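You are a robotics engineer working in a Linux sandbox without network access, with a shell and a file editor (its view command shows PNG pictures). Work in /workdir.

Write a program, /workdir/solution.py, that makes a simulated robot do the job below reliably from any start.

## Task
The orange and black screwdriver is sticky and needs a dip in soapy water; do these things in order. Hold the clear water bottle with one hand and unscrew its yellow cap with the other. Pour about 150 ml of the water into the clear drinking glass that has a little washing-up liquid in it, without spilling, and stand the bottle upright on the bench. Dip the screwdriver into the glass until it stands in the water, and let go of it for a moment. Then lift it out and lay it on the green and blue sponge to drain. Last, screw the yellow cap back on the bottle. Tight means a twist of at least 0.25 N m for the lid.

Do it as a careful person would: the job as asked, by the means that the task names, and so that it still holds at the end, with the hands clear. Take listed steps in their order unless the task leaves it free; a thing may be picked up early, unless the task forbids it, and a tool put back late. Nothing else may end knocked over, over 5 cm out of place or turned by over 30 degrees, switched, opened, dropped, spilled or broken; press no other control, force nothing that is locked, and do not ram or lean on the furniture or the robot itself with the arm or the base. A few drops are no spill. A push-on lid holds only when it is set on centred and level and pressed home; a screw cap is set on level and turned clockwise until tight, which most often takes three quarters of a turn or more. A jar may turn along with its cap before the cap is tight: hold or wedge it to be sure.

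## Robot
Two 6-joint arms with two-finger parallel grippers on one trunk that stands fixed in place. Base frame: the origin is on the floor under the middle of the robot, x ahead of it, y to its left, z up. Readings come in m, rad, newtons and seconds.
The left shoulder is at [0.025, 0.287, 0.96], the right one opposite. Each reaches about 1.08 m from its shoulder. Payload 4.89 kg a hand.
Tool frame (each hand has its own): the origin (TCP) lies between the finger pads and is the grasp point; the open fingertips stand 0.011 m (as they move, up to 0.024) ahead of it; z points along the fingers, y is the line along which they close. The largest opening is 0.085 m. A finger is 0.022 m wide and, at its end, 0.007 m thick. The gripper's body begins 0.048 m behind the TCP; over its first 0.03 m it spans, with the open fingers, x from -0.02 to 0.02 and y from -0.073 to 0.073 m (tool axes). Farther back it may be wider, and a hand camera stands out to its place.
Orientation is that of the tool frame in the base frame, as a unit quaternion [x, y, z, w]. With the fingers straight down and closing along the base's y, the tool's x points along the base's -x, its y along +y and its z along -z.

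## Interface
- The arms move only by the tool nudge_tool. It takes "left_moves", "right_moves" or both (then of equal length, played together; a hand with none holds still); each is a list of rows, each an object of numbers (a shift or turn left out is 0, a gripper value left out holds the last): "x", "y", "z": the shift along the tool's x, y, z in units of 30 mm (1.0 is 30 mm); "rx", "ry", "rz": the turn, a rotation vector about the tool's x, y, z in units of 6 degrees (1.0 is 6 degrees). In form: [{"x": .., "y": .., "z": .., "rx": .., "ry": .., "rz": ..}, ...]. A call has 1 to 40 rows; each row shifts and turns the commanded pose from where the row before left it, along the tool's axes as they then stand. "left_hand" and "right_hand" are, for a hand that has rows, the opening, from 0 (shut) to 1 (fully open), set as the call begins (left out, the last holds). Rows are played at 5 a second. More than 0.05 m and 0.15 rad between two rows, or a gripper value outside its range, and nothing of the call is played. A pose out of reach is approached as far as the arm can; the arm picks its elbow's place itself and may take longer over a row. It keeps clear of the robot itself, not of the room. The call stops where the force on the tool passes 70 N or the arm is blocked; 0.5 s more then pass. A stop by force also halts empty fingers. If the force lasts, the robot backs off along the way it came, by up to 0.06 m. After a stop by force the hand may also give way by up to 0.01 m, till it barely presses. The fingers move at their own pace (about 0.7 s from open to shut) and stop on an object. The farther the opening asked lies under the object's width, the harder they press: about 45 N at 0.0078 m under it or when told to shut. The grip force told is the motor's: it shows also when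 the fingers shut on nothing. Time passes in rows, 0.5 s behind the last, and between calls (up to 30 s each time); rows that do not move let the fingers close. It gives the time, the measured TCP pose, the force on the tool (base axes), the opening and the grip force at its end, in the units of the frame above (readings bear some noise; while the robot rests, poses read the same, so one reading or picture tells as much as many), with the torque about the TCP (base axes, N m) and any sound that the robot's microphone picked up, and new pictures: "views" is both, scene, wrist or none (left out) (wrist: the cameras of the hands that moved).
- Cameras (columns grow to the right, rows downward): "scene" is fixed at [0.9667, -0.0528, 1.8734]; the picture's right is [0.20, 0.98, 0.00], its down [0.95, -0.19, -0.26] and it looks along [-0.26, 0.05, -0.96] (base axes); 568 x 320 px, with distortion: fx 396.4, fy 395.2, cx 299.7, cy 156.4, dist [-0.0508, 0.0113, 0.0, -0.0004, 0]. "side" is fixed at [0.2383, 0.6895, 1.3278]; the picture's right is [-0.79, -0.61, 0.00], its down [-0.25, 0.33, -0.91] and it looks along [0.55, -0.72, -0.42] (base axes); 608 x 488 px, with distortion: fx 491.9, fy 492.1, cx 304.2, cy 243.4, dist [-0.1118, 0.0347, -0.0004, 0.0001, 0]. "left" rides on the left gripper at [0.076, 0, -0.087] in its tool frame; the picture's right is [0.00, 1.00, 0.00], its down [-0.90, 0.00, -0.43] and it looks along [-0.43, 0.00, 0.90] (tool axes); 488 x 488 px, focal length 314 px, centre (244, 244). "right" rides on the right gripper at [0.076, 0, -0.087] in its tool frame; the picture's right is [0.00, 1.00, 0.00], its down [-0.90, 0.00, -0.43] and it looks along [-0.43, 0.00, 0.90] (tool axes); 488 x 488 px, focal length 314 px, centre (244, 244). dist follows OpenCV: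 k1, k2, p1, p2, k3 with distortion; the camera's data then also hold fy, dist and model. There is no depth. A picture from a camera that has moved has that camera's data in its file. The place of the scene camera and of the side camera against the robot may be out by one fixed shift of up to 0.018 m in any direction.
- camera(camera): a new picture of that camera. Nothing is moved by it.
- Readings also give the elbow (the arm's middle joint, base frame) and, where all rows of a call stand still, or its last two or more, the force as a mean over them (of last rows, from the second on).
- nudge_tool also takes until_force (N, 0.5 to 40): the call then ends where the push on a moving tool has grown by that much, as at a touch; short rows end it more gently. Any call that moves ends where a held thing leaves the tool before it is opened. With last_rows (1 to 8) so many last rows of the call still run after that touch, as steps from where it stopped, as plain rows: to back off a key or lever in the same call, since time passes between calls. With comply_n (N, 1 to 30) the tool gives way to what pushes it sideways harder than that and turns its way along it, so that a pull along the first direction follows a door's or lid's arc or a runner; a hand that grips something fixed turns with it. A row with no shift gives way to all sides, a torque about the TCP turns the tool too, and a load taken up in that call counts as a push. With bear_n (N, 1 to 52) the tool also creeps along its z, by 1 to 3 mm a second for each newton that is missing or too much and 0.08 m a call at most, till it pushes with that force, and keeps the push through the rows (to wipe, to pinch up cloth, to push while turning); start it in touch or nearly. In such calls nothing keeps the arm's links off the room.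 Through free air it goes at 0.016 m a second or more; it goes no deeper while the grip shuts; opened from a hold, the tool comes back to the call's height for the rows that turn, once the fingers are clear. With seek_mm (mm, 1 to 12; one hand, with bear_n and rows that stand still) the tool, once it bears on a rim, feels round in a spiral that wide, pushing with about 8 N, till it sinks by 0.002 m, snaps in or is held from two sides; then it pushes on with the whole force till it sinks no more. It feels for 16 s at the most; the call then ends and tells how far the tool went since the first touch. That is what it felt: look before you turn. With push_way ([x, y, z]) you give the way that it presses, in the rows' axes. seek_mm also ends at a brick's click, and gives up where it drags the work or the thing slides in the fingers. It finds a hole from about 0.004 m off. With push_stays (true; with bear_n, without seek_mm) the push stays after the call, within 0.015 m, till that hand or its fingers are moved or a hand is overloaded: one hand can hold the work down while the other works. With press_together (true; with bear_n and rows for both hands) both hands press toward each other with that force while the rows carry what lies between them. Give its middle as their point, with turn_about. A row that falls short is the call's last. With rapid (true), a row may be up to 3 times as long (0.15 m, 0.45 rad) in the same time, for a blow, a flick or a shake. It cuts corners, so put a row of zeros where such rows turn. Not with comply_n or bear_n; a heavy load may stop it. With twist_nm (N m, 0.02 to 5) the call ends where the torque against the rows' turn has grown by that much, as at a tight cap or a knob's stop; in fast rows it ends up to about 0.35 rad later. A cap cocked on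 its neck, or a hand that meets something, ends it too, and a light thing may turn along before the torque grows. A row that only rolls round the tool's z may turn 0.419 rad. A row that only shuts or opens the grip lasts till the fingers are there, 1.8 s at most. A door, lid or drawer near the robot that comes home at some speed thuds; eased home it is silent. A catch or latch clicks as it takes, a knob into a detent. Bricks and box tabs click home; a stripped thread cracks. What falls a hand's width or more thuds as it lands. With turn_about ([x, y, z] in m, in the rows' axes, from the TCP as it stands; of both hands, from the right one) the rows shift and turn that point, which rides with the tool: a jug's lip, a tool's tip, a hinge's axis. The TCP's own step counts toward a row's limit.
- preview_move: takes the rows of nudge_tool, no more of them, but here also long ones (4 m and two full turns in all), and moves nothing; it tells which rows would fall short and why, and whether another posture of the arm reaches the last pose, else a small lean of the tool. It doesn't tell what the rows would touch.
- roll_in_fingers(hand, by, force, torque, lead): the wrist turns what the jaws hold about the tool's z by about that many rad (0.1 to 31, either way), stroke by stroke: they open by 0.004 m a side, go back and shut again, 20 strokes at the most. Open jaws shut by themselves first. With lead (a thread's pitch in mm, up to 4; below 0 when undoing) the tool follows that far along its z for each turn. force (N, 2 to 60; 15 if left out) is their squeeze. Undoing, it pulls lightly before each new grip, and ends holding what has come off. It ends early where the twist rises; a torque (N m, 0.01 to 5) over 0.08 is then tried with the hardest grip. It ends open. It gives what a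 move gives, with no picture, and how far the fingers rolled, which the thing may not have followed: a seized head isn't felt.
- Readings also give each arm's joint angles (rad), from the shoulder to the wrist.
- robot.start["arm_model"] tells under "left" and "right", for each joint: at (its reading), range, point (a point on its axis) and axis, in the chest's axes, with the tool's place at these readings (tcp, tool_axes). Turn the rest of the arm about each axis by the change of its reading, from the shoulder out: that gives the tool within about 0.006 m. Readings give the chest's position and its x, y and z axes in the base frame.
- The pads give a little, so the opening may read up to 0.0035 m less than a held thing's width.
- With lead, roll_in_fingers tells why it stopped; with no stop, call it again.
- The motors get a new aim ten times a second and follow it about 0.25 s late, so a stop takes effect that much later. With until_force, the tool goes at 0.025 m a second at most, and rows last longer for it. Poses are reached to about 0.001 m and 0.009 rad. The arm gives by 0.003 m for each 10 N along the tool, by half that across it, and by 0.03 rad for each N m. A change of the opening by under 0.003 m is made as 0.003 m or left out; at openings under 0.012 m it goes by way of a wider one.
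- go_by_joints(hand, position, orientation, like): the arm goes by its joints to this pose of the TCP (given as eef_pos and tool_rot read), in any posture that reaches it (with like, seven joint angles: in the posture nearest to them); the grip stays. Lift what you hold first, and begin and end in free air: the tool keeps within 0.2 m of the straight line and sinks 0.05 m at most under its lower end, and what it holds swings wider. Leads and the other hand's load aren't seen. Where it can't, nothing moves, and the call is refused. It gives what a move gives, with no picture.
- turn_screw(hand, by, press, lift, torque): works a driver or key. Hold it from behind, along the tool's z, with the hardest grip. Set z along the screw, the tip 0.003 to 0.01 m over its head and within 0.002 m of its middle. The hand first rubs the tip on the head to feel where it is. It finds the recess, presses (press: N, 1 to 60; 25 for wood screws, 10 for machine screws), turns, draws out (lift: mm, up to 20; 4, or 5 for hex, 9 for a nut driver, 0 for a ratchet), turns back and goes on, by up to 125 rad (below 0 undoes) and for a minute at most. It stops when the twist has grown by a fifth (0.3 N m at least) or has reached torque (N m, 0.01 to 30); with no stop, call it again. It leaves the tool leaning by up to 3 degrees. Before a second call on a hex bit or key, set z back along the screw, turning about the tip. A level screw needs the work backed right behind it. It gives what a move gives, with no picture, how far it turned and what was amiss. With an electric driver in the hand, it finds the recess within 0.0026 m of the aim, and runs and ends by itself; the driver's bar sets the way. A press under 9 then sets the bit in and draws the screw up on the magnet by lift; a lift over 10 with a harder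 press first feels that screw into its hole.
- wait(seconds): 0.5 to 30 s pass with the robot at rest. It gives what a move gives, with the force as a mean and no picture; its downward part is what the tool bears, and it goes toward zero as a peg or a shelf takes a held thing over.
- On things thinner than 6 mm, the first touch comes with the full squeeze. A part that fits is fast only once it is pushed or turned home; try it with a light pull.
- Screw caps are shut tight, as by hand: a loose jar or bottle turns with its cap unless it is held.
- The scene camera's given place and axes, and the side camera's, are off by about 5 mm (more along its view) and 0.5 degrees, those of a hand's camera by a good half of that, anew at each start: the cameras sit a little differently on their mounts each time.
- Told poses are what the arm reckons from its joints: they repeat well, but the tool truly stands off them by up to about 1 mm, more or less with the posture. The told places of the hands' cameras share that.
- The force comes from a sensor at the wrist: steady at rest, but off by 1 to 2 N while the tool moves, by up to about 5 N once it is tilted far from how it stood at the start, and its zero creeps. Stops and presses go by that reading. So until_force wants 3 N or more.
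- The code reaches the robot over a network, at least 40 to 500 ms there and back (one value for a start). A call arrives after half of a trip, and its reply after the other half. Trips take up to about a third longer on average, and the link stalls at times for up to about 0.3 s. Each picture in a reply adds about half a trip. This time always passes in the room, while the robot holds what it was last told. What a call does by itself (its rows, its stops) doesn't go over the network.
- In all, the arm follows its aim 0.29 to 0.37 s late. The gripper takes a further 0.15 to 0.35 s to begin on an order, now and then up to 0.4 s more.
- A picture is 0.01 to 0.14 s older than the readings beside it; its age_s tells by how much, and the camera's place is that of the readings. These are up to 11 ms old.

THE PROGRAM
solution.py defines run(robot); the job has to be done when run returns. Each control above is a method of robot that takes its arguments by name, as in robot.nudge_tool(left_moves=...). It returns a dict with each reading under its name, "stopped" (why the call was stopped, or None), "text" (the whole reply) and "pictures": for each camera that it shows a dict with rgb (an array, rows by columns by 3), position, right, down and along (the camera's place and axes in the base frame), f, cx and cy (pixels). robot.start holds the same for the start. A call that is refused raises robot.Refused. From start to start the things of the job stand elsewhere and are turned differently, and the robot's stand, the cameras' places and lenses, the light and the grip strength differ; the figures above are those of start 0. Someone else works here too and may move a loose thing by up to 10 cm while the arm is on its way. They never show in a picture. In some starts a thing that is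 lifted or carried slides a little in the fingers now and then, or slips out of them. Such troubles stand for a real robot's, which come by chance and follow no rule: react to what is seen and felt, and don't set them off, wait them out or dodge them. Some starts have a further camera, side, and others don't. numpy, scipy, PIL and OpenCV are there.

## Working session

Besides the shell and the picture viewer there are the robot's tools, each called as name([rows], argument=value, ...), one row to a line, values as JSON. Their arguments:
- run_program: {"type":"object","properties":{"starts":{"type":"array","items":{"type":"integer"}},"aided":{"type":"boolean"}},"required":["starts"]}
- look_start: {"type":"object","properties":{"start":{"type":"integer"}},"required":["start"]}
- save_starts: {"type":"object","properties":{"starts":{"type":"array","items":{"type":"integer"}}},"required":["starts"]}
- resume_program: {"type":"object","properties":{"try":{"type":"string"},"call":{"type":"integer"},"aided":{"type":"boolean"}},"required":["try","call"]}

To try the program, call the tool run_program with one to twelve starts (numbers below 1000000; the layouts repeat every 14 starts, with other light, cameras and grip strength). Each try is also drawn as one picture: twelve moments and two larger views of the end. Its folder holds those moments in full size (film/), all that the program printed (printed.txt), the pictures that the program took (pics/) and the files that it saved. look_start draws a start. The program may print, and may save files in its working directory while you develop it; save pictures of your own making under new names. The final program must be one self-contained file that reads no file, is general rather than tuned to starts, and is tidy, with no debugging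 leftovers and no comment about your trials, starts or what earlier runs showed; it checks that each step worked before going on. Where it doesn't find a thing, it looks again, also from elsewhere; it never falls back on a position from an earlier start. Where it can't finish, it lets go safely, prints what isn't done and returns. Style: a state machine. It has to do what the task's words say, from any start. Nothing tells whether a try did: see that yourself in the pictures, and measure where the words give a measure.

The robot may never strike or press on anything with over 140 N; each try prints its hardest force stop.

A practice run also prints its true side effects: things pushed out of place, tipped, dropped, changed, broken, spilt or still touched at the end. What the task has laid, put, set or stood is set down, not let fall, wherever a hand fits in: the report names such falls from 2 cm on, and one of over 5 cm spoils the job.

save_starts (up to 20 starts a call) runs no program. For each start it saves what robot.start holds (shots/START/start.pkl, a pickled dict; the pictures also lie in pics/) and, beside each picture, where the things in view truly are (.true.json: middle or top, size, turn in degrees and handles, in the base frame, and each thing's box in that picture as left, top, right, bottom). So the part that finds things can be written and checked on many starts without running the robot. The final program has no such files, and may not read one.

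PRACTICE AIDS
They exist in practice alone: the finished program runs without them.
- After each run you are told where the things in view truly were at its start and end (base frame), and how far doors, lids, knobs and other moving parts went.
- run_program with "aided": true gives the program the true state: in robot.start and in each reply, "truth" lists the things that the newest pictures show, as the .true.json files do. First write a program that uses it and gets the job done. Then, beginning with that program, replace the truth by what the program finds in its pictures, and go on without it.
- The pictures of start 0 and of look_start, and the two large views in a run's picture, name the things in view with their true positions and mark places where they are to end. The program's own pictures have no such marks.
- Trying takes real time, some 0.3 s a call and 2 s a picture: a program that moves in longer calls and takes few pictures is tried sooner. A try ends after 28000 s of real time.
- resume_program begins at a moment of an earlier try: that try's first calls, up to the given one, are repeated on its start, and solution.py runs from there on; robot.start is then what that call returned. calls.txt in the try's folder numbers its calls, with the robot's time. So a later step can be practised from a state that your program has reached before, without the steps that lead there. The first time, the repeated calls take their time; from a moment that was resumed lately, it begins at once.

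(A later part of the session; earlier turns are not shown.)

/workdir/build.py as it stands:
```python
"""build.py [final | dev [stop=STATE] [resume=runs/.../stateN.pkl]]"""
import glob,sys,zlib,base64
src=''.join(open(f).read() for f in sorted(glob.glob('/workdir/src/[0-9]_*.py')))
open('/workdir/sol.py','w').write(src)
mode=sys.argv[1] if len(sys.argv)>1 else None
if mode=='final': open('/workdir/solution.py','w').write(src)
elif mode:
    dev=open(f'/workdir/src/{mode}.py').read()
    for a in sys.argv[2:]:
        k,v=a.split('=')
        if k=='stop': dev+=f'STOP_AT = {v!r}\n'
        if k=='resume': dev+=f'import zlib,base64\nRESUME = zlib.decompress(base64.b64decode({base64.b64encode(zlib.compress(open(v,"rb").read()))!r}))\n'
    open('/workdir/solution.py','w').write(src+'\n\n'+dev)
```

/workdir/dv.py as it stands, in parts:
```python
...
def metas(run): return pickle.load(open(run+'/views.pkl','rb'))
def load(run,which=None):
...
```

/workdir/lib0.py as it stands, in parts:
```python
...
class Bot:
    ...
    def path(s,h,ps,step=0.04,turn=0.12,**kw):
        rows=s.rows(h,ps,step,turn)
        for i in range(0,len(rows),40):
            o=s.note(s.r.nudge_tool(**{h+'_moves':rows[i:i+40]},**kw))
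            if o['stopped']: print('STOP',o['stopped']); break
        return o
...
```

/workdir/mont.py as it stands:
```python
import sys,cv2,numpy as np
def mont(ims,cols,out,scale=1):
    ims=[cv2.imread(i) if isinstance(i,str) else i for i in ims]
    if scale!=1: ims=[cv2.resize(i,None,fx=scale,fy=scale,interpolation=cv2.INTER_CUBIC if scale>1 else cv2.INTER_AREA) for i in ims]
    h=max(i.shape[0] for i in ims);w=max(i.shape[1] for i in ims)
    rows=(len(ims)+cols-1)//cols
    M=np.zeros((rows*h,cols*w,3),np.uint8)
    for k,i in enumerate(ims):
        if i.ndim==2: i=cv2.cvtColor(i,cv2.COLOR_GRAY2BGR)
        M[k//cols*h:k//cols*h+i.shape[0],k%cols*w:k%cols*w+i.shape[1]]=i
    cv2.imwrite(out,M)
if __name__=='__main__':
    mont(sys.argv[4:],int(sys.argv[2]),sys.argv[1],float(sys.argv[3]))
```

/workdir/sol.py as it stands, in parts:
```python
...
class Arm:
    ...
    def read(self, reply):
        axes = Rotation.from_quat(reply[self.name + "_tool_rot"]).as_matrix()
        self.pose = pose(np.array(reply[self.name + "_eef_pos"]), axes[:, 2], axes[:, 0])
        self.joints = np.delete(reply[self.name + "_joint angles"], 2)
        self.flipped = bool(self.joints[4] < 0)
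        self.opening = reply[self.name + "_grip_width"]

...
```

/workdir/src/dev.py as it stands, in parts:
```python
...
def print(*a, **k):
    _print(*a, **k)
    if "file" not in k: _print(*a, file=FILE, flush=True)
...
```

View /workdir/runs/034_start221/film.png

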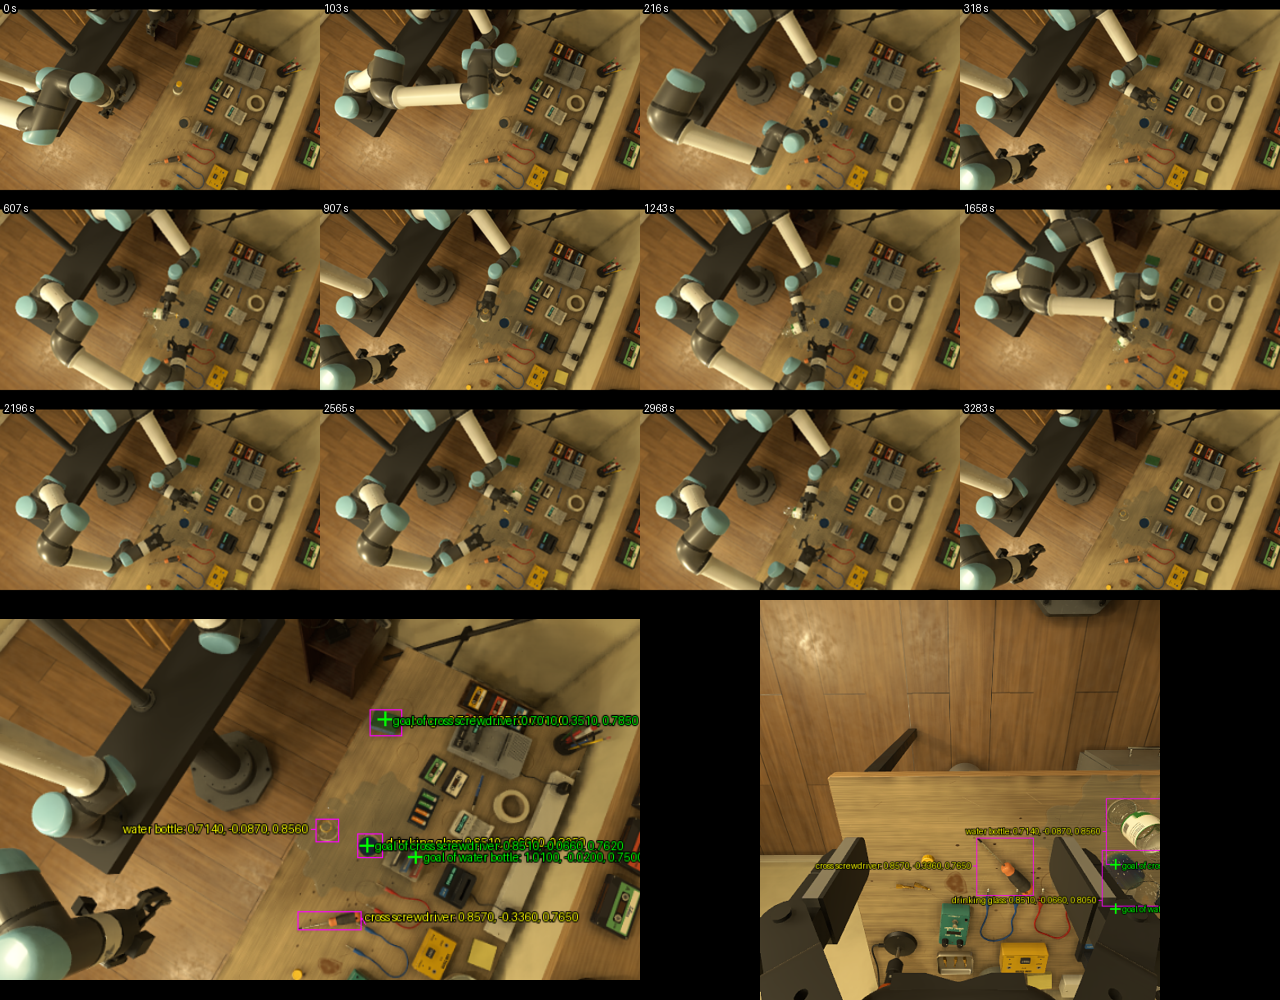

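```bash
cd /workdir && P=runs/034_start221/pics && python3 mont.py v/m.png 4 0.75 $P/055_left.png $P/061_left.png $P/081_left.png $P/109_left.png $P/060_right.png $P/082_right.png $P/096_right.png $P/110_right.png $P/124_right.png $P/138_right.png $P/152_right.png $P/166_right.png; ls $P | grep png | sort -n | sed -n 30,75p | tr '\n' ' '; grep -n "def bottle_slide" -A28 src/2_sight.py; grep -n "def water_level" -A45 src/2_sight.py
```

```text
096_right.png 102_left.png 103_right.png 109_left.png 110_right.png 116_left.png 117_right.png 122_left.png 123_right.png 129_left.png 130_right.png 136_left.png 137_right.png 143_left.png 144_right.png 149_left.png 150_right.png 156_left.png 157_right.png 162_left.png 163_right.png 169_left.png 170_right.png 174_scene.png 176_left.png 180_right.png 181_left.png 187_left.png 188_right.png 194_left.png 195_right.png 200_left.png 201_right.png 207_left.png 208_right.png 213_left.png 214_right.png 219_left.png 221_right.png 226_left.png 227_right.png 232_left.png 233_right.png 239_left.png 240_right.png 245_left.png 174:def bottle_slide(view, placed, thickness):
175-    """How far the held bottle has slid down from that pose, by the holding hand's camera; 0 if none shows.
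176-
177-    A slide brings the yellow band round the neck into the top of the picture, centred like the fingers.
178-    """
179-    slides = np.linspace(-0.045, 0.045, 31)
180-    rings = view.project(apply(backed(placed, slides[:, None]), hoops(RING[:1])))
181-    middle, half_width = rings[..., 0].mean(), np.ptp(rings[len(slides) // 2, :, 0]) / 2
182-    yellow = ndimage.binary_opening(view.layers["yellow"][:view.size[1] // 3] > 0.7, np.ones((5, 3)))
183-    labels, _ = ndimage.label(cv2.morphologyEx(yellow.astype(np.uint8), cv2.MORPH_CLOSE, np.ones((1, 15))))
184-    for label in np.unique(labels[:, round(middle)])[1:]:
185-        rows, columns = np.nonzero(labels == label)
186-        sides = np.array([middle - columns.min(), columns.max() - middle]) / half_width
187-        height = len(rows) / (np.ptp(columns) + 1) * RING[0, 1] / half_width
188-        if sides.min() > 0.5 and sides.max() < 1.25 and height < 1.8 * thickness:
189-            return np.interp(np.percentile(rows, 99), rings[..., 1].max(axis=1), slides)
190-    return 0.0
191-
192-
193-def liquid_column(surface):
194-    heights = np.array([GLASS_FLOOR, surface])
195-    return np.column_stack([heights, np.interp(heights, *GLASS_INSIDE.T)])
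196-
197-
198-def liquid_layer(surface):
199-    return "soap" if surface < SOAP_LEVEL + 0.01 else "water"
200-
201-
202-def glass_marks(surface):
405:def water_level(before, after, glass, level_before):
406-    """How high the water stands: up to where the glass's far wall has changed its colour."""
407-    heights = np.arange(level_before, GLASS_RIM - 0.008, 0.0005)
408-    arc = heading(bearing(place_of(glass) - after.place) + np.linspace(-1.2, 1.2, 25))
409-    wall = place_of(glass) + np.interp(heights, *GLASS_INSIDE.T)[:, None, None] * arc + heights[:, None, None] * UP
410-    red, cool = (after.sample(layer, after.project(wall)) - before.sample(layer, before.project(wall))
411-                 for layer in ("red", "cool"))
412-    changed = ramp(np.hypot(red, cool), 0.05, 0.22).mean(axis=1)
413-    return heights[np.argmax(np.cumsum(changed - 0.45))]
414-
415-
416-def front_edge(views):
417-    """The x at which the bench's wood gives way to the redder floor, on the robot's side."""
418-    steps = np.zeros(len(GRID) - 6)
419-    for view in views:
420-        seen = view.sees(GRID) & (np.abs(GRID[..., 1]) < 0.55)
421-        red, bare = view.from_above("red", 0.0), view.from_above("bare", 0.0)
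422-        rise = np.clip(red[:-6] - red[6:], -0.05, 0.08) * bare[6:] * (seen[:-6] & seen[6:])
423-        steps += rise.sum(axis=1)
424-    return GRID[3 + np.argmax(ndimage.uniform_filter1d(steps, 5)), 0, 0]
425-
426-
427-def clutter_heights(views, things, top=0.11):
428-    """How high other things may stand at each place: no higher than where bare wood shows behind."""
429-    balls = np.vstack([carried(placed, balls_along(PROFILES[name], 0.008)) + [0, 0, 0, 0.004] if name in PROFILES
430-                       else [[*place_of(placed) + 0.016 * UP, 0.06]] for name, placed in things.items()])
431-    for view in views:
432-        view.layers["known"] = (view.depths_of(balls) < FAR).astype(np.float32)
433-        view.layers["unknown"] = 1 - view.layers["known"]
434-    filled, heights = np.ones(GRID.shape[:2], bool), np.zeros(GRID.shape[:2])
435-    for height in np.arange(8) * top / 8:
436-        bare, known, unknown = (np.max([view.from_above(layer, height) for view in views], axis=0)
437-                                for layer in ("bare", "known", "unknown"))
438-        filled &= (bare < 0.9) & ((unknown > 0.5) | (known < 0.5))
439-        heights += top / 8 * ndimage.binary_opening(ndimage.binary_closing(filled), np.ones((3, 3)))
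440-    return heights
441-
442-
443-class Eyes:
444-    """Takes the pictures, and keeps each camera's tint and its true pose on what carries it."""
445-
446-    def __init__(self, rig):
447-        self.rig = rig
448-        self.tints, self.mounts = {}, {}
449-
450-    def view(self, camera):[ WARN:0@0.082] global loadsave.cpp:275 findDecoder imread_('runs/034_start221/pics/124_right.png'): can't open/read file: check file path/integrity
[ WARN:0@0.082] global loadsave.cpp:275 findDecoder imread_('runs/034_start221/pics/138_right.png'): can't open/read file: check file path/integrity
[ WARN:0@0.082] global loadsave.cpp:275 findDecoder imread_('runs/034_start221/pics/152_right.png'): can't open/read file: check file path/integrity
[ WARN:0@0.082] global loadsave.cpp:275 findDecoder imread_('runs/034_start221/pics/166_right.png'): can't open/read file: check file path/integrity
Traceback (most recent call last):
  File "/workdir/mont.py", line 13, in <module>
    mont(sys.argv[4:],int(sys.argv[2]),sys.argv[1],float(sys.argv[3]))
    ~~~~^^^^^^^^^^^^^^^^^^^^^^^^^^^^^^^^^^^^^^^^^^^^^^^^^^^^^^^^^^^^^^
  File "/workdir/mont.py", line 4, in mont
    if scale!=1: ims=[cv2.resize(i,None,fx=scale,fy=scale,interpolation=cv2.INTER_CUBIC if scale>1 else cv2.INTER_AREA) for i in ims]
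                      ~~~~~~~~~~^^^^^^^^^^^^^^^^^^^^^^^^^^^^^^^^^^^^^^^^^^^^^^^^^^^^^^^^^^^^^^^^^^^^^^^^^^^^^^^^^^^^^^^
cv2.error: OpenCV(4.12.0) /io/opencv/modules/imgproc/src/resize.cpp:4208: error: (-215:Assertion failed) !ssize.empty() in function 'resize'
```

```bash
cd /workdir && P=runs/034_start221/pics && python3 mont.py v/m.png 4 0.75 $P/055_left.png $P/061_left.png $P/081_left.png $P/109_left.png $P/060_right.png $P/082_right.png $P/096_right.png $P/110_right.png $P/123_right.png $P/137_right.png $P/150_right.png $P/170_right.png
```

```text
(no output)
```

View /workdir/v/m.png

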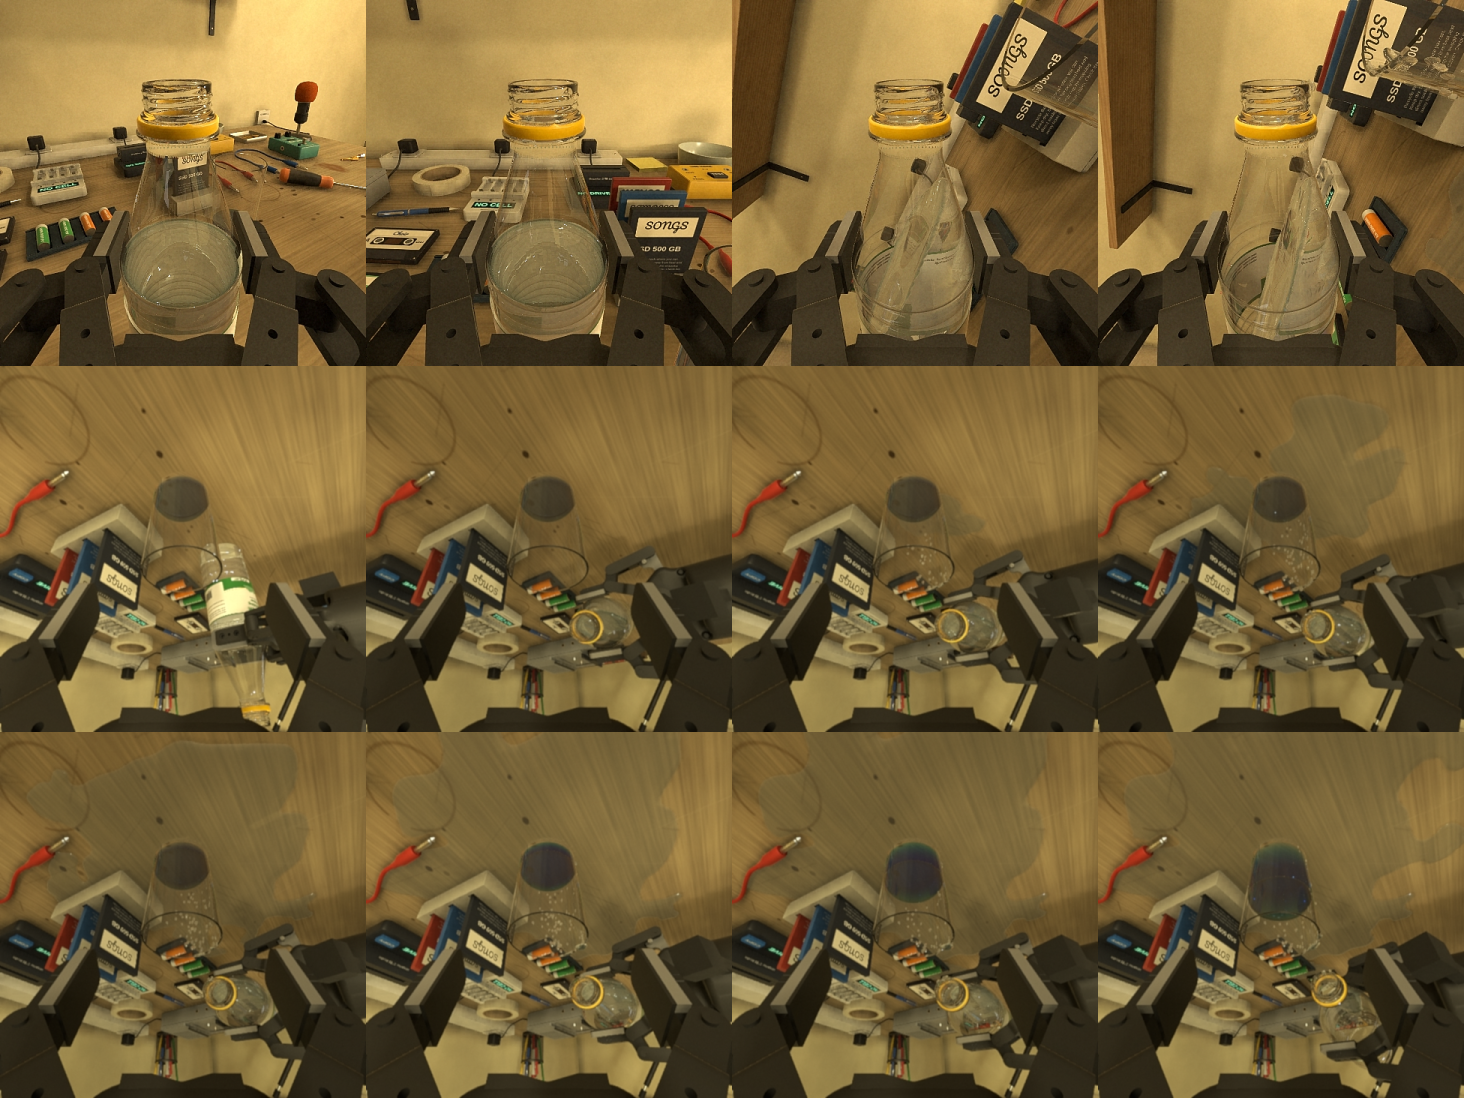

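```bash
cd /workdir && P=runs/034_start221/pics && Q=runs/029_start207/pics && ls $Q | grep png | sort -n | sed -n 10,24p | tr '\n' ' '; python3 mont.py v/m.png 3 1 $P/025_left.png $P/035_right.png $P/055_left.png $P/060_right.png $P/176_left.png $P/180_right.png; sed -n 18,60p runs/034_start221/calls.txt | tr '\n' ';'; for f in 025_left 055_left 060_right 061_left; do cat $P/$f.json; echo; done
```

```text
017_scene.png 022_left.png 025_left.png 032_right.png 035_right.png 040_scene.png 050_right.png 051_scene.png 055_left.png 060_right.png 061_left.png 067_left.png 068_right.png 074_left.png 075_right.png 18 35.2 s camera;19 40.0 s nudge_tool;20 40.3 s camera;21 46.0 s nudge_tool;22 48.4 s nudge_tool;23 50.2 s nudge_tool;24 55.5 s nudge_tool;25 55.7 s camera;26 61.8 s nudge_tool;27 62.1 s camera;28 64.6 s nudge_tool;29 100.1 s roll_in_fingers;30 102.8 s nudge_tool;31 103.1 s camera;32 112.0 s nudge_tool;33 113.5 s nudge_tool;34 115.5 s nudge_tool;35 116.8 s nudge_tool;36 120.3 s nudge_tool;37 122.0 s nudge_tool;38 124.2 s nudge_tool;39 124.7 s camera;40 125.1 s camera;41 130.3 s nudge_tool;42 133.3 s nudge_tool;43 133.6 s camera;44 137.7 s nudge_tool;45 139.9 s nudge_tool;46 144.3 s nudge_tool;47 144.6 s camera;48 145.0 s camera;49 149.7 s nudge_tool;50 152.4 s wait;51 154.4 s nudge_tool;52 156.7 s wait;53 157.0 s camera;54 157.3 s camera;55 161.2 s nudge_tool;56 164.0 s wait;57 165.9 s nudge_tool;58 168.2 s wait;59 168.6 s camera;60 169.1 s camera;{"position": [0.5903, 0.1746, 1.022], "right": [-0.5038, -0.8638, -0.0062], "down": [-0.3675, 0.2208, -0.9034], "along": [0.7817, -0.4529, -0.4287], "f": 313.5, "cx": 244.0, "cy": 244.0, "age_s": 0.054}
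{"position": [0.6363, 0.1462, 0.968], "right": [-0.4988, -0.8667, -0.0006], "down": [-0.3727, 0.2151, -0.9027], "along": [0.7825, -0.45, -0.4303], "f": 313.5, "cx": 244.0, "cy": 244.0, "age_s": 0.026}
{"position": [0.7618, -0.2163, 0.9776], "right": [-0.8631, 0.505, 0.0061], "down": [0.327, 0.5495, 0.7689], "along": [0.385, 0.6656, -0.6394], "f": 313.5, "cx": 244.0, "cy": 244.0, "age_s": 0.034}
{"position": [0.7616, 0.064, 0.9674], "right": [-0.0021, -1.0, 0.0002], "down": [-0.4224, 0.0007, -0.9064], "along": [0.9064, -0.0019, -0.4224], "f": 313.5, "cx": 244.0, "cy": 244.0, "age_s": 0.023}
```

View /workdir/v/m.png

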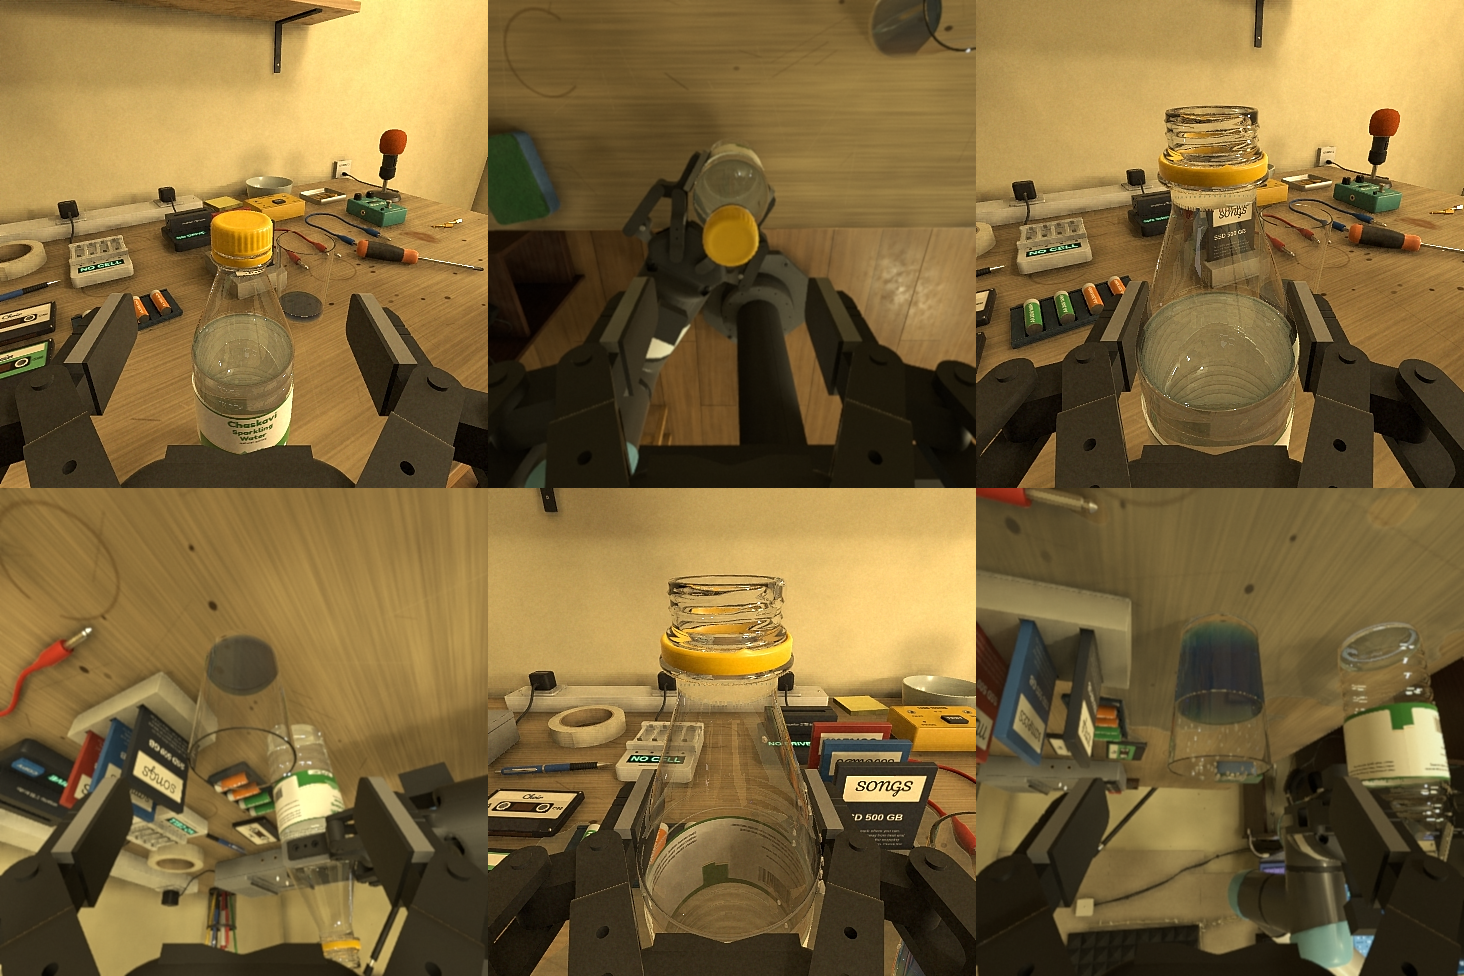

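```bash
cd /workdir && sed -n 1,192p src/2_sight.py
```

```text
# ---------------------------------------------------------------- sight

GRID_STEP, FAR = 0.004, 9.0
GRID = on_bench(np.stack(np.meshgrid(np.arange(0.4, 1.15, GRID_STEP), np.arange(-0.85, 0.85, GRID_STEP),
                                     indexing="ij"), axis=-1))


class View:
    """One picture as layers that tell how far each pixel has a colour, from 0 to 1.

    Colours count relative to the bench's, which takes out the light and the camera's cast.
    """

    def __init__(self, picture, placed, tint, screens):
        self.camera, self.place, self.axes = picture, place_of(placed), placed[:3, :3].T
        self.size = np.array(picture["rgb"].shape[1::-1])
        self.screen = self.depths_of(screens)
        logs = np.log(cv2.GaussianBlur(picture["rgb"].astype(np.float32), (0, 0), 0.7) + 6)
        red, blue, light = logs[..., 0] - logs[..., 1], logs[..., 2] - logs[..., 1], logs[..., 1]
        self.tint = tint or self._bench_tint(red, blue)
        red, blue = red - self.tint[0], blue - self.tint[1]
        wooden = (np.abs(red) < 0.05) & (np.abs(blue) < 0.08)
        light = light - np.median(light[wooden] if wooden.any() else light)
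        green = ramp(-red, 0.2, 0.5) * ramp(-blue, -0.15, 0.05)
        grey = ramp(-light, 0.1, 0.55) * ramp(blue - red, 0.0, 0.16)
        self.layers = {
            "red": red, "cool": blue, "shade": 2.0 * light,
            "bare": (wooden & (np.abs(light + 0.1) < 0.5)).astype(np.float32),
            "yellow": ramp(0.5 * light - blue, 0.15, 0.55) * ramp(red, 0.3, 0.2) * ramp(red, -0.35, -0.2),
            "orange": ramp(red, 0.08, 0.28) * ramp(red, 0.8, 0.6) * ramp(blue, -0.7, -0.45),
            "green": green, "dark": ramp(-light, 0.1, 1.0),
            "soap": ramp(blue - 0.5 * red, 0.04, 0.2) * ramp(red, -0.5, -0.3),
            "water": ramp(blue - 0.5 * red, 0.08, 0.3),
            "pale": ramp(np.maximum(blue, 0) - red, 0.08, 0.3),
            "black": np.maximum(grey, ramp(-light, 0.6, 1.0)) * (1 - green),
        }

    def depths_of(self, balls):
        """For each pixel, how far away the nearest of the spheres is that covers it."""
        depths = np.full(self.size[::-1], FAR, np.float32)
        local = (balls[:, :3] - self.place) @ self.axes.T
        for ball, radius in sorted(zip(local, balls[:, 3]), key=lambda pair: -pair[0][2]):
            if ball[2] > 1.2 * radius and length(ball[:2]) < 2 * ball[2]:
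                side = unit(np.cross(ball, [0.3, 1.0, 0.0]))
                circle = heading(around(16))[:, :2] @ [side, np.cross(unit(ball), side)]
                rim = self.project(self.place + (ball + radius * circle) @ self.axes)
                cv2.fillConvexPoly(depths, np.clip(rim, -3000, 3000).round().astype(np.int32), float(ball[2] - radius))
        return depths

    def screened(self, balls):
        """The same view, in which these spheres too hide what lies behind them."""
        view = copy.copy(self)
        view.screen = np.minimum(self.screen, self.depths_of(balls))
        return view

    def _bench_tint(self, red, blue):
        spots = GRID[(np.abs(GRID[..., 0] - 0.76) < 0.08) & (np.abs(GRID[..., 1]) < 0.55)]
        pixels = self.project(spots[self.sees(spots)])
        if len(pixels) < 50:
            return float(np.median(red)), float(np.median(blue))
        return tuple(float(np.median(self._pick(layer, pixels))) for layer in (red, blue))

    def depth(self, points):
        return (points - self.place) @ self.axes[2]

    def scale(self, point):
        """Pixels to the metre at that point."""
        return self.camera["f"] / max(self.depth(point), 0.02)

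    def project(self, points):
        local = (points - self.place) @ self.axes.T
        slope = np.clip(local[..., :2] / np.maximum(local[..., 2:], 1e-4), -30, 30)
        if "dist" in self.camera:
            k1, k2, _, _, k3 = self.camera["dist"]
            square = np.minimum(dot(slope, slope), 1.5)
            slope = slope * (1 + square * (k1 + square * (k2 + square * k3)))
        focal = [self.camera["f"], self.camera.get("fy", self.camera["f"])]
        return slope * focal + [self.camera["cx"] - 0.5, self.camera["cy"] - 0.5]

    @staticmethod
    def _pick(image, pixels, order=1):
        return ndimage.map_coordinates(image, [pixels[..., 1], pixels[..., 0]], order=order, mode="nearest")

    def sample(self, layer, pixels):
        return self._pick(self.layers[layer], pixels)

    def sees(self, points):
        """Which points lie in the picture and are not behind the robot."""
        pixels, depth = self.project(points), self.depth(points)
        inside = np.all((pixels > 2) & (pixels < self.size - 3), axis=-1) & (depth > 0.02)
        return inside & (depth < self._pick(self.screen, pixels, order=0))

    def from_above(self, layer, height):
        """The layer as a map of the plane at that height over the bench."""
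        points = GRID + height * UP
        return self.sample(layer, self.project(points)) * self.sees(points)

    def blobs(self, layer, height, radius, near, count=8, within=0.14):
        """Places at that height where a patch of the colour about that large stands out."""
        plan = self.from_above(layer, height)
        width = 0.65 * radius / GRID_STEP
        score = ndimage.gaussian_filter(plan, width) - ndimage.gaussian_filter(plan, 2 * width)
        peaks = (score == ndimage.maximum_filter(score, round(2 * width) + 1)) & (score > 0.04)
        if near is not None:
            peaks &= length(level(GRID - near)) < within
        return GRID[peaks][np.argsort(-score[peaks])[:count]]


# A mark is a stretch of a thing's outline: points in the thing's frame, their outward normals in
# the picture, the layer that shows it, and the width of the line if it is no edge but a line.
Mark = namedtuple("Mark", "layer points normals width", defaults=[0.0])
Sighting = namedtuple("Sighting", "pose quality distance")
SURE, FAMILIAR = 0.68, 0.2


def hoops(profile, count=32):
    circle = heading(around(count))
    return np.vstack([radius * circle + along * UP for along, radius in profile])


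def normals_of(tangents):
    return unit(tangents[:, ::-1] * [1, -1])


def normals_along(view, placed, line):
    return normals_of(np.gradient(view.project(apply(placed, line)), axis=0))


def outline(view, placed, cloud, count=48):
    """Points evenly spread round the silhouette of a convex cloud, and their normals."""
    pixels = view.project(apply(placed, cloud))
    loop = cv2.convexHull(pixels.astype(np.float32), returnPoints=False)[:, 0]
    loop = np.append(loop, loop[0])
    walked = np.concatenate([[0], np.cumsum(length(np.diff(pixels[loop], axis=0)))])
    at = np.linspace(0, walked[-1], count, endpoint=False)
    spread = np.stack([np.interp(at, walked, column) for column in np.hstack([cloud, pixels])[loop].T], axis=-1)
    normals = normals_of(np.roll(spread[:, 3:], -1, axis=0) - np.roll(spread[:, 3:], 1, axis=0))
    return spread[:, :3], normals * np.sign(dot(normals, spread[:, 3:] - spread[:, 3:].mean(axis=0)))


def solid(layer, cloud):
    """The marks of a convex thing of one colour."""
    return lambda view, placed: [Mark(layer, *outline(view, placed, cloud))]


cap_marks = solid("yellow", hoops(CAP))
capped_marks = solid("yellow", hoops(np.vstack([RING, CAP + [CAP_SEAT, 0]])))
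sponge_marks = solid("green", np.array(
    [np.sign(spoke) * (np.array([SPONGE_SIZE[0], SPONGE_SIZE[1], 0]) / 2 - 0.008) * [1, 1, 0] + 0.008 * spoke + z * UP
     for spoke in heading(around(16) + 0.2) for z in (SPONGE_SIZE[2] - 0.007, SPONGE_SIZE[2])]))


def ring_marks(view, placed):
    """The open bottle shows, from close by, by its mouth and the near half of the yellow ring under it."""
    if view.scale(place_of(placed) + MOUTH * placed[:3, 2]) < 650:
        return []
    facing = bearing(apply(np.linalg.inv(placed), view.place[None])[0])
    points, normals = outline(view, placed, hoops(RING))
    near = points @ heading(facing) > -0.004
    arc = 0.015 * heading(facing + np.linspace(-1.3, 1.3, 16)) + RING[:, 0].mean() * UP
    mouth = outline(view, placed, hoops([[MOUTH - 0.0005, LIP_RADIUS + 0.0005]]), 16)
    return [Mark("yellow", points[near], normals[near]), Mark("yellow", arc, normals_along(view, placed, arc), 0.004),
            Mark("shade", *mouth, 0.0015)]


def bottle_marks(neck_marks):
    """The standing bottle shows by its neck, backed up by its white and green label."""
    def marks(view, placed):
        neck = neck_marks(view, placed)
        return neck and neck + [Mark("pale", *outline(view, placed, hoops(LABEL), 28))]
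    return marks


def bottle_slide(view, placed, thickness):
    """How far the held bottle has slid down from that pose, by the holding hand's camera; 0 if none shows.

    A slide brings the yellow band round the neck into the top of the picture, centred like the fingers.
    """
    slides = np.linspace(-0.045, 0.045, 31)
    rings = view.project(apply(backed(placed, slides[:, None]), hoops(RING[:1])))
    middle, half_width = rings[..., 0].mean(), np.ptp(rings[len(slides) // 2, :, 0]) / 2
    yellow = ndimage.binary_opening(view.layers["yellow"][:view.size[1] // 3] > 0.7, np.ones((5, 3)))
    labels, _ = ndimage.label(cv2.morphologyEx(yellow.astype(np.uint8), cv2.MORPH_CLOSE, np.ones((1, 15))))
    for label in np.unique(labels[:, round(middle)])[1:]:
        rows, columns = np.nonzero(labels == label)
        sides = np.array([middle - columns.min(), columns.max() - middle]) / half_width
        height = len(rows) / (np.ptp(columns) + 1) * RING[0, 1] / half_width
        if sides.min() > 0.5 and sides.max() < 1.25 and height < 1.8 * thickness:
            return np.interp(np.percentile(rows, 99), rings[..., 1].max(axis=1), slides)
    return 0.0
```

```bash
cd /workdir
cat slides.py corpus.py dv.py; sed -n 443,480p src/2_sight.py; nproc
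```

```text
from corpus import *
for r in sys.argv[1:]:
    prev={}; 
    for i,m in enumerate(metas(r)):
        for k,(P,o,l) in enumerate(m['arms']):
            if not l: prev.pop(k,None); continue
            t=m['truth'].get(KEY[l[0]])
            if not t: continue
            c=apply(np.linalg.inv(P),np.array([t['centre']]))[0]*1000
            if k in prev and prev[k][0]==l[0] and length(c-prev[k][1])>3.5: print(r[-8:],i,m['state'],l[0],(c-prev[k][1]).round(0),'gravity',(-P[2,:3]).round(1))
            if k not in prev and l[0]!='bottle':
                d=c-(place_of(l[1])+MID[l[0]]*l[1][:3,2])*1000
                if length(d)>(7 if l[0]=='driver' else 3.5): print(r[-8:],i,m['state'],l[0],'first',d.round(0))
            prev[k]=(l[0],c)
"""cases(runs): every spot() call of aided runs, as (run, name, [(View,meta)])"""
from dv import *
import re
def calls(r):
    out=[]; pend=[]; fresh=True
    for l in open(r+'/log.txt').read().split('\n'):
        w=l.split()
        if not w: continue
        if w[0]=='view':
            if fresh: pend=[]
            pend.append(int(w[1])); fresh=False
        elif w[0]=='spot': out.append((w[1],list(pend))); fresh=True
        elif 'is not to be seen' in l: out.append((w[2],list(pend))); fresh=True
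        elif w[0]!='locate': fresh=True
    return out
def stub(m):
    j=Job.__new__(Job); j.things=dict(m['things']); j.surface=m['surface']; j.capped=m['capped']; j.driver_rest=m['rest']; j.missing={}
    class Rg: pass
    j.rig=Rg(); j.rig.arms=[]
    for (P,o,l),n in zip(m['arms'],('left','right')):
        a=Arm.__new__(Arm); a.name=n; a.pose=P; a.opening=o; a.load=l and Load(*l); j.rig.arms.append(a)
    j.holder,j.capper=j.rig.arms
    return j
MID = {"bottle": 0.1065, "glass": 0.055, "driver": 0.102, "sponge": 0.016, "cap": 0.0065}
def true_of(name,ms):
    for m in ms[::-1]:
        if KEY[name] in m['truth']: return m['truth'][KEY[name]]
def tpose(name,t):
    if name=='driver':
        c=np.array(t['centre']); a=unit(c-np.array(t['handles'][0])); return axis_pose(c-0.102*a,a)
    return true_pose(name,t)
def err(name,P,t): return (place_of(P)+MID[name]*P[:3,2]-t['centre'])*1000
def cases(runs,names=None):
    for r in runs:
        C=[c for c in calls(r) if names is None or c[0] in names]; need=sorted({i for c in C for i in c[1]})
        V={m['i']:(v,m) for v,m in load(r,need)}
        for name,idx in C:
            vs=[V[i] for i in idx if V[i][1]['camera']!='scene']
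            t=true_of(name,[m for v,m in vs])
            if t and name in vs[-1][1]['things']: yield r,name,vs,t
"""offline helpers: load(run) -> list of (View, meta); overlay(view, marks, pose)"""
from sol import *
import pickle,glob,sys,time
from mont import mont
from t_col import truth
np.set_printoptions(precision=3,suppress=True,linewidth=200)
KEY = {"bottle": "water bottle", "glass": "drinking glass", "driver": "cross screwdriver", "sponge": "sponge", "cap": "lid"}
def metas(run): return pickle.load(open(run+'/views.pkl','rb'))
def load(run,which=None):
    L=metas(run); fs=[f for f in sorted(glob.glob(run+'/pics/*.png')) if not f.split('/')[-1].startswith('000')]
    fs=fs[len(fs)-len(L):]
    def pic(i): return dict(L[i]['cam'],rgb=cv2.imread(fs[i])[...,::-1].copy(),name=L[i]['camera'])
    def told(m): return pose(*(np.array(m['cam'][k]) for k in("position","along","right")))
    eyes=Eyes(None)
    if 'mounts' in L[-1]: eyes.mounts=L[-1]['mounts']
    else:
        for k,c in enumerate(('left','right')):
            idx=[i for i,m in enumerate(L) if m['camera']==c][:2]
            eyes.mounts[c]=np.linalg.inv(L[idx[0]]['arms'][k][0])@told(L[idx[0]])
            eyes.tints[c]=L[idx[0]]['tint']; eyes.calibrate(c,[View(pic(i),told(L[i]),L[i]['tint'],NO_BALLS) for i in idx])
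    out=[]
    for i,(m,f) in enumerate(zip(L,fs)):
        if which is not None and i not in which: continue
        c=m['camera']; assert c in f,(i,f)
        m['i']=i; m['file']=f
        P=m['arms'][c=='right'][0]@eyes.mounts[c] if c in('left','right') else eyes.mounts.get(c,told(m))
        out.append((View(pic(i),P,m['tint'],m['screens']),m))
    return out
def true_pose(name,t):
    c=np.array(t['centre'])
    if name=='driver':
        a=heading(t['yaw']*DEG)
        if t.get('tilt',0)>3: a=unit(c-np.array(t['handles'][0]))
        return axis_pose(c-0.102*a,a)
    if name=='sponge':
        k=np.array(t['corners']); e=[level(k[(i+1)%4]-k[i]) for i in range(4)]; return upright(c,bearing(max(e,key=length)))
    return upright(c)
def overlay(v,marks,P,size=260,half=0.075,centre=None,layer=None):
    c=place_of(P)+0.05*P[:3,2] if centre is None else centre
    uv=v.project(c[None])[0]; k=size/(2*half*v.scale(c))
    M=np.array([[k,0,size/2-k*uv[0]],[0,k,size/2-k*uv[1]]])
    src=v.camera['rgb'][...,::-1] if layer is None else cv2.cvtColor((v.layers[layer].clip(0,1)*255).astype(np.uint8),cv2.COLOR_GRAY2BGR)
    im=cv2.warpAffine(np.ascontiguousarray(src),M,(size,size),flags=cv2.INTER_CUBIC)
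    if layer is None: im=cv2.convertScaleAbs(im,alpha=1.4)
    for m in (marks(v,P) if marks else []):
        seen=v.sees(apply(P,m.points)); off,st=trace(v,P,m,0.003)
        for p,s,o,g,n in zip(v.project(apply(P,m.points)),seen,off,st,m.normals):
            q=(M@np.append(p,1)); col=(255,0,0) if not s else (0,255,0) if g>0.4 else (0,255,255) if g>0.15 else (0,0,255)
            cv2.circle(im,(int(q[0]*8),int(q[1]*8)),8,col,-1,cv2.LINE_AA,3)
    return im
def survey_run(st): return glob.glob(f'runs/00[89]_start{st}')[0]
def why(bench,arm,flipped,paths,opening,load=None,near=(),others=None,n=4):
    q=arm.solve(paths,flipped); fr=arm.freedom(q).min(1); jm=np.abs(np.diff(q,axis=1)).max(axis=(1,2),initial=0); u=np.flatnonzero((fr>0)&(jm<1.8))
    print(f'  why {arm.name} flipped={flipped}: {len(paths)} paths, {np.isfinite(fr).sum()} reachable, {len(u)} usable')
    if not len(u): return
    B=arm.balls(q[u],opening,load); others=bench.rig.other(arm).balls_now() if others is None else others
    G={'other':gaps_between(B,others)-0.015}; th=bench.things; room=bench.room
    bench.things={}; G['clutter/bench']=bench.gaps(B,near); bench.things=th
    for k,P in th.items():
        g=gaps_to_posts(B,posts_of(k,P))
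        if k in near: g[...,27:]=1
        G[k]=g
    A=np.stack(list(G.values()),1); w=A.reshape(len(u),-1).min(1)
    for i in np.argsort(-w)[:n]:
        o,k,b=np.unravel_index(A[i].argmin(),A[i].shape); print(f'    cand {u[i]} gap {w[i]:.3f} {list(G)[o]} key {k} ball {b} at {B[i,k,b]} free {fr[u[i]]:.3f} z {paths[u[i],-1,:3,2].round(2)}')
class Eyes:
    """Takes the pictures, and keeps each camera's tint and its true pose on what carries it."""

    def __init__(self, rig):
        self.rig = rig
        self.tints, self.mounts = {}, {}

    def view(self, camera):
        picture = self.rig.picture(camera)
        carrier = next((arm.pose for arm in self.rig.arms if arm.name == camera), np.eye(4))
        told = pose(*(np.array(picture[name]) for name in ("position", "along", "right")))
        mount = self.mounts.setdefault(camera, np.linalg.inv(carrier) @ told)
        screens = np.vstack([arm.balls(arm.joints, arm.opening, None) for arm in self.rig.arms])
        view = View(dict(picture, name=camera), carrier @ mount, self.tints.get(camera), screens)
        self.tints[camera] = view.tint
        return view

    def correct(self, camera, views, shift):
        """Note, also in the views that it took, that the camera sits off by this shift on its carrier."""
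        for view in views:
            view.place = view.place + shift @ self.mounts[camera][:3, :3] @ view.axes
        self.mounts[camera] = moved(self.mounts[camera], shift)

    def calibrate(self, camera, views):
        """Find a hand camera's place from its open fingers, which alone stay dark in all its views."""
        views = [view for view in views if view.camera["name"] == camera]
        if views:
            picture = dict(views[0].camera, rgb=np.max([view.camera["rgb"] for view in views], axis=0))
            backlit = View(picture, self.mounts[camera], self.tints[camera], NO_BALLS)
            fingers = fit([backlit], finger_marks, np.eye(4), shifts(*np.eye(3)), (0.008, 0.004, 0.002, 0.001))
            if fingers.quality > 0.5:
                return self.correct(camera, views, -place_of(fingers.pose))
        raise Setback(f"the {camera} camera does not show its fingers")


2
```

```bash
cd /workdir && python3 build.py && cat > t_slide_cache.py <<'EOF'
from corpus import *
import json,os
out=[]
def slim(v):
    w=copy.copy(v); w.layers={'yellow':(v.layers['yellow']*255).astype(np.uint8)}; w.camera={k:x for k,x in v.camera.items() if k!='rgb'}; w.screen=v.screen.astype(np.float16); return w
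runs=sorted(glob.glob('runs/02[0-8]_*/views.pkl'))[int(sys.argv[1])::2]
for f in runs:
    r=os.path.dirname(f); M=metas(r)
    def held(m): return next(((k,P,l) for k,(P,o,l) in enumerate(m['arms']) if l and l[0]=='bottle'),None)
    idx=[i for i,m in enumerate(M) if held(m) and m['camera'] in('left','right') and (m['camera']==('left','right')[held(m)[0]] or m['state']=='POUR')]
    try: L=load(r,idx)
    except AssertionError as e: print(r,'skip',e); continue
    for v,m in L:
        k,P,l=held(m); t=m['truth'].get('water bottle')
        out.append(dict(run=r[5:],i=m['i'],file=m['file'],own=m['camera']==('left','right')[k],view=slim(v),tool=P,grip=l[1],capped=m['capped'],state=m['state'],true=t and np.array(t['centre'])))
pickle.dump(out,open(f'v/slide{sys.argv[1]}.pkl','wb')); print(len(out))
EOF
export OMP_NUM_THREADS=1; (python3 t_slide_cache.py 0 & python3 t_slide_cache.py 1; wait); ls -la v/slide*.pkl; free -g | head -2
```

```text
1161
-rw-r--r-- 1 agent agent 830524952 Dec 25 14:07 v/slide0.pkl
-rw-r--r-- 1 agent agent 668854554 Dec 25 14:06 v/slide1.pkl
               total        used        free      shared  buff/cache   available
Mem:               3           0           2           0           1           3bash: 10552 Killed                     python3 t_slide_cache.py 1
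```

```bash
cd /workdir && rm v/slide*.pkl && python3 - <<'EOF'
s=open('t_slide_cache.py').read()
s=s.replace("w.layers={'yellow':(v.layers['yellow']*255).astype(np.uint8)}","w.layers=zlib.compress((v.layers['yellow']*255).astype(np.uint8).tobytes(),1)").replace("w.screen=v.screen.astype(np.float16)","w.screen=zlib.compress(v.screen.astype(np.float16).tobytes(),1)").replace("import json,os","import json,os,zlib")
open('t_slide_cache.py','w').write(s)
EOF
export OMP_NUM_THREADS=1; (python3 t_slide_cache.py 0 & python3 t_slide_cache.py 1; wait); ls -la v/slide*.pkl; df -h /workdir | tail -1
```

```text
1129
1161
-rw-r--r-- 1 agent agent 24093612 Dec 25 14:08 v/slide0.pkl
-rw-r--r-- 1 agent agent 24888111 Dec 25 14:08 v/slide1.pkl
/dev/vda        252G  7.9G   74G  10% /
```

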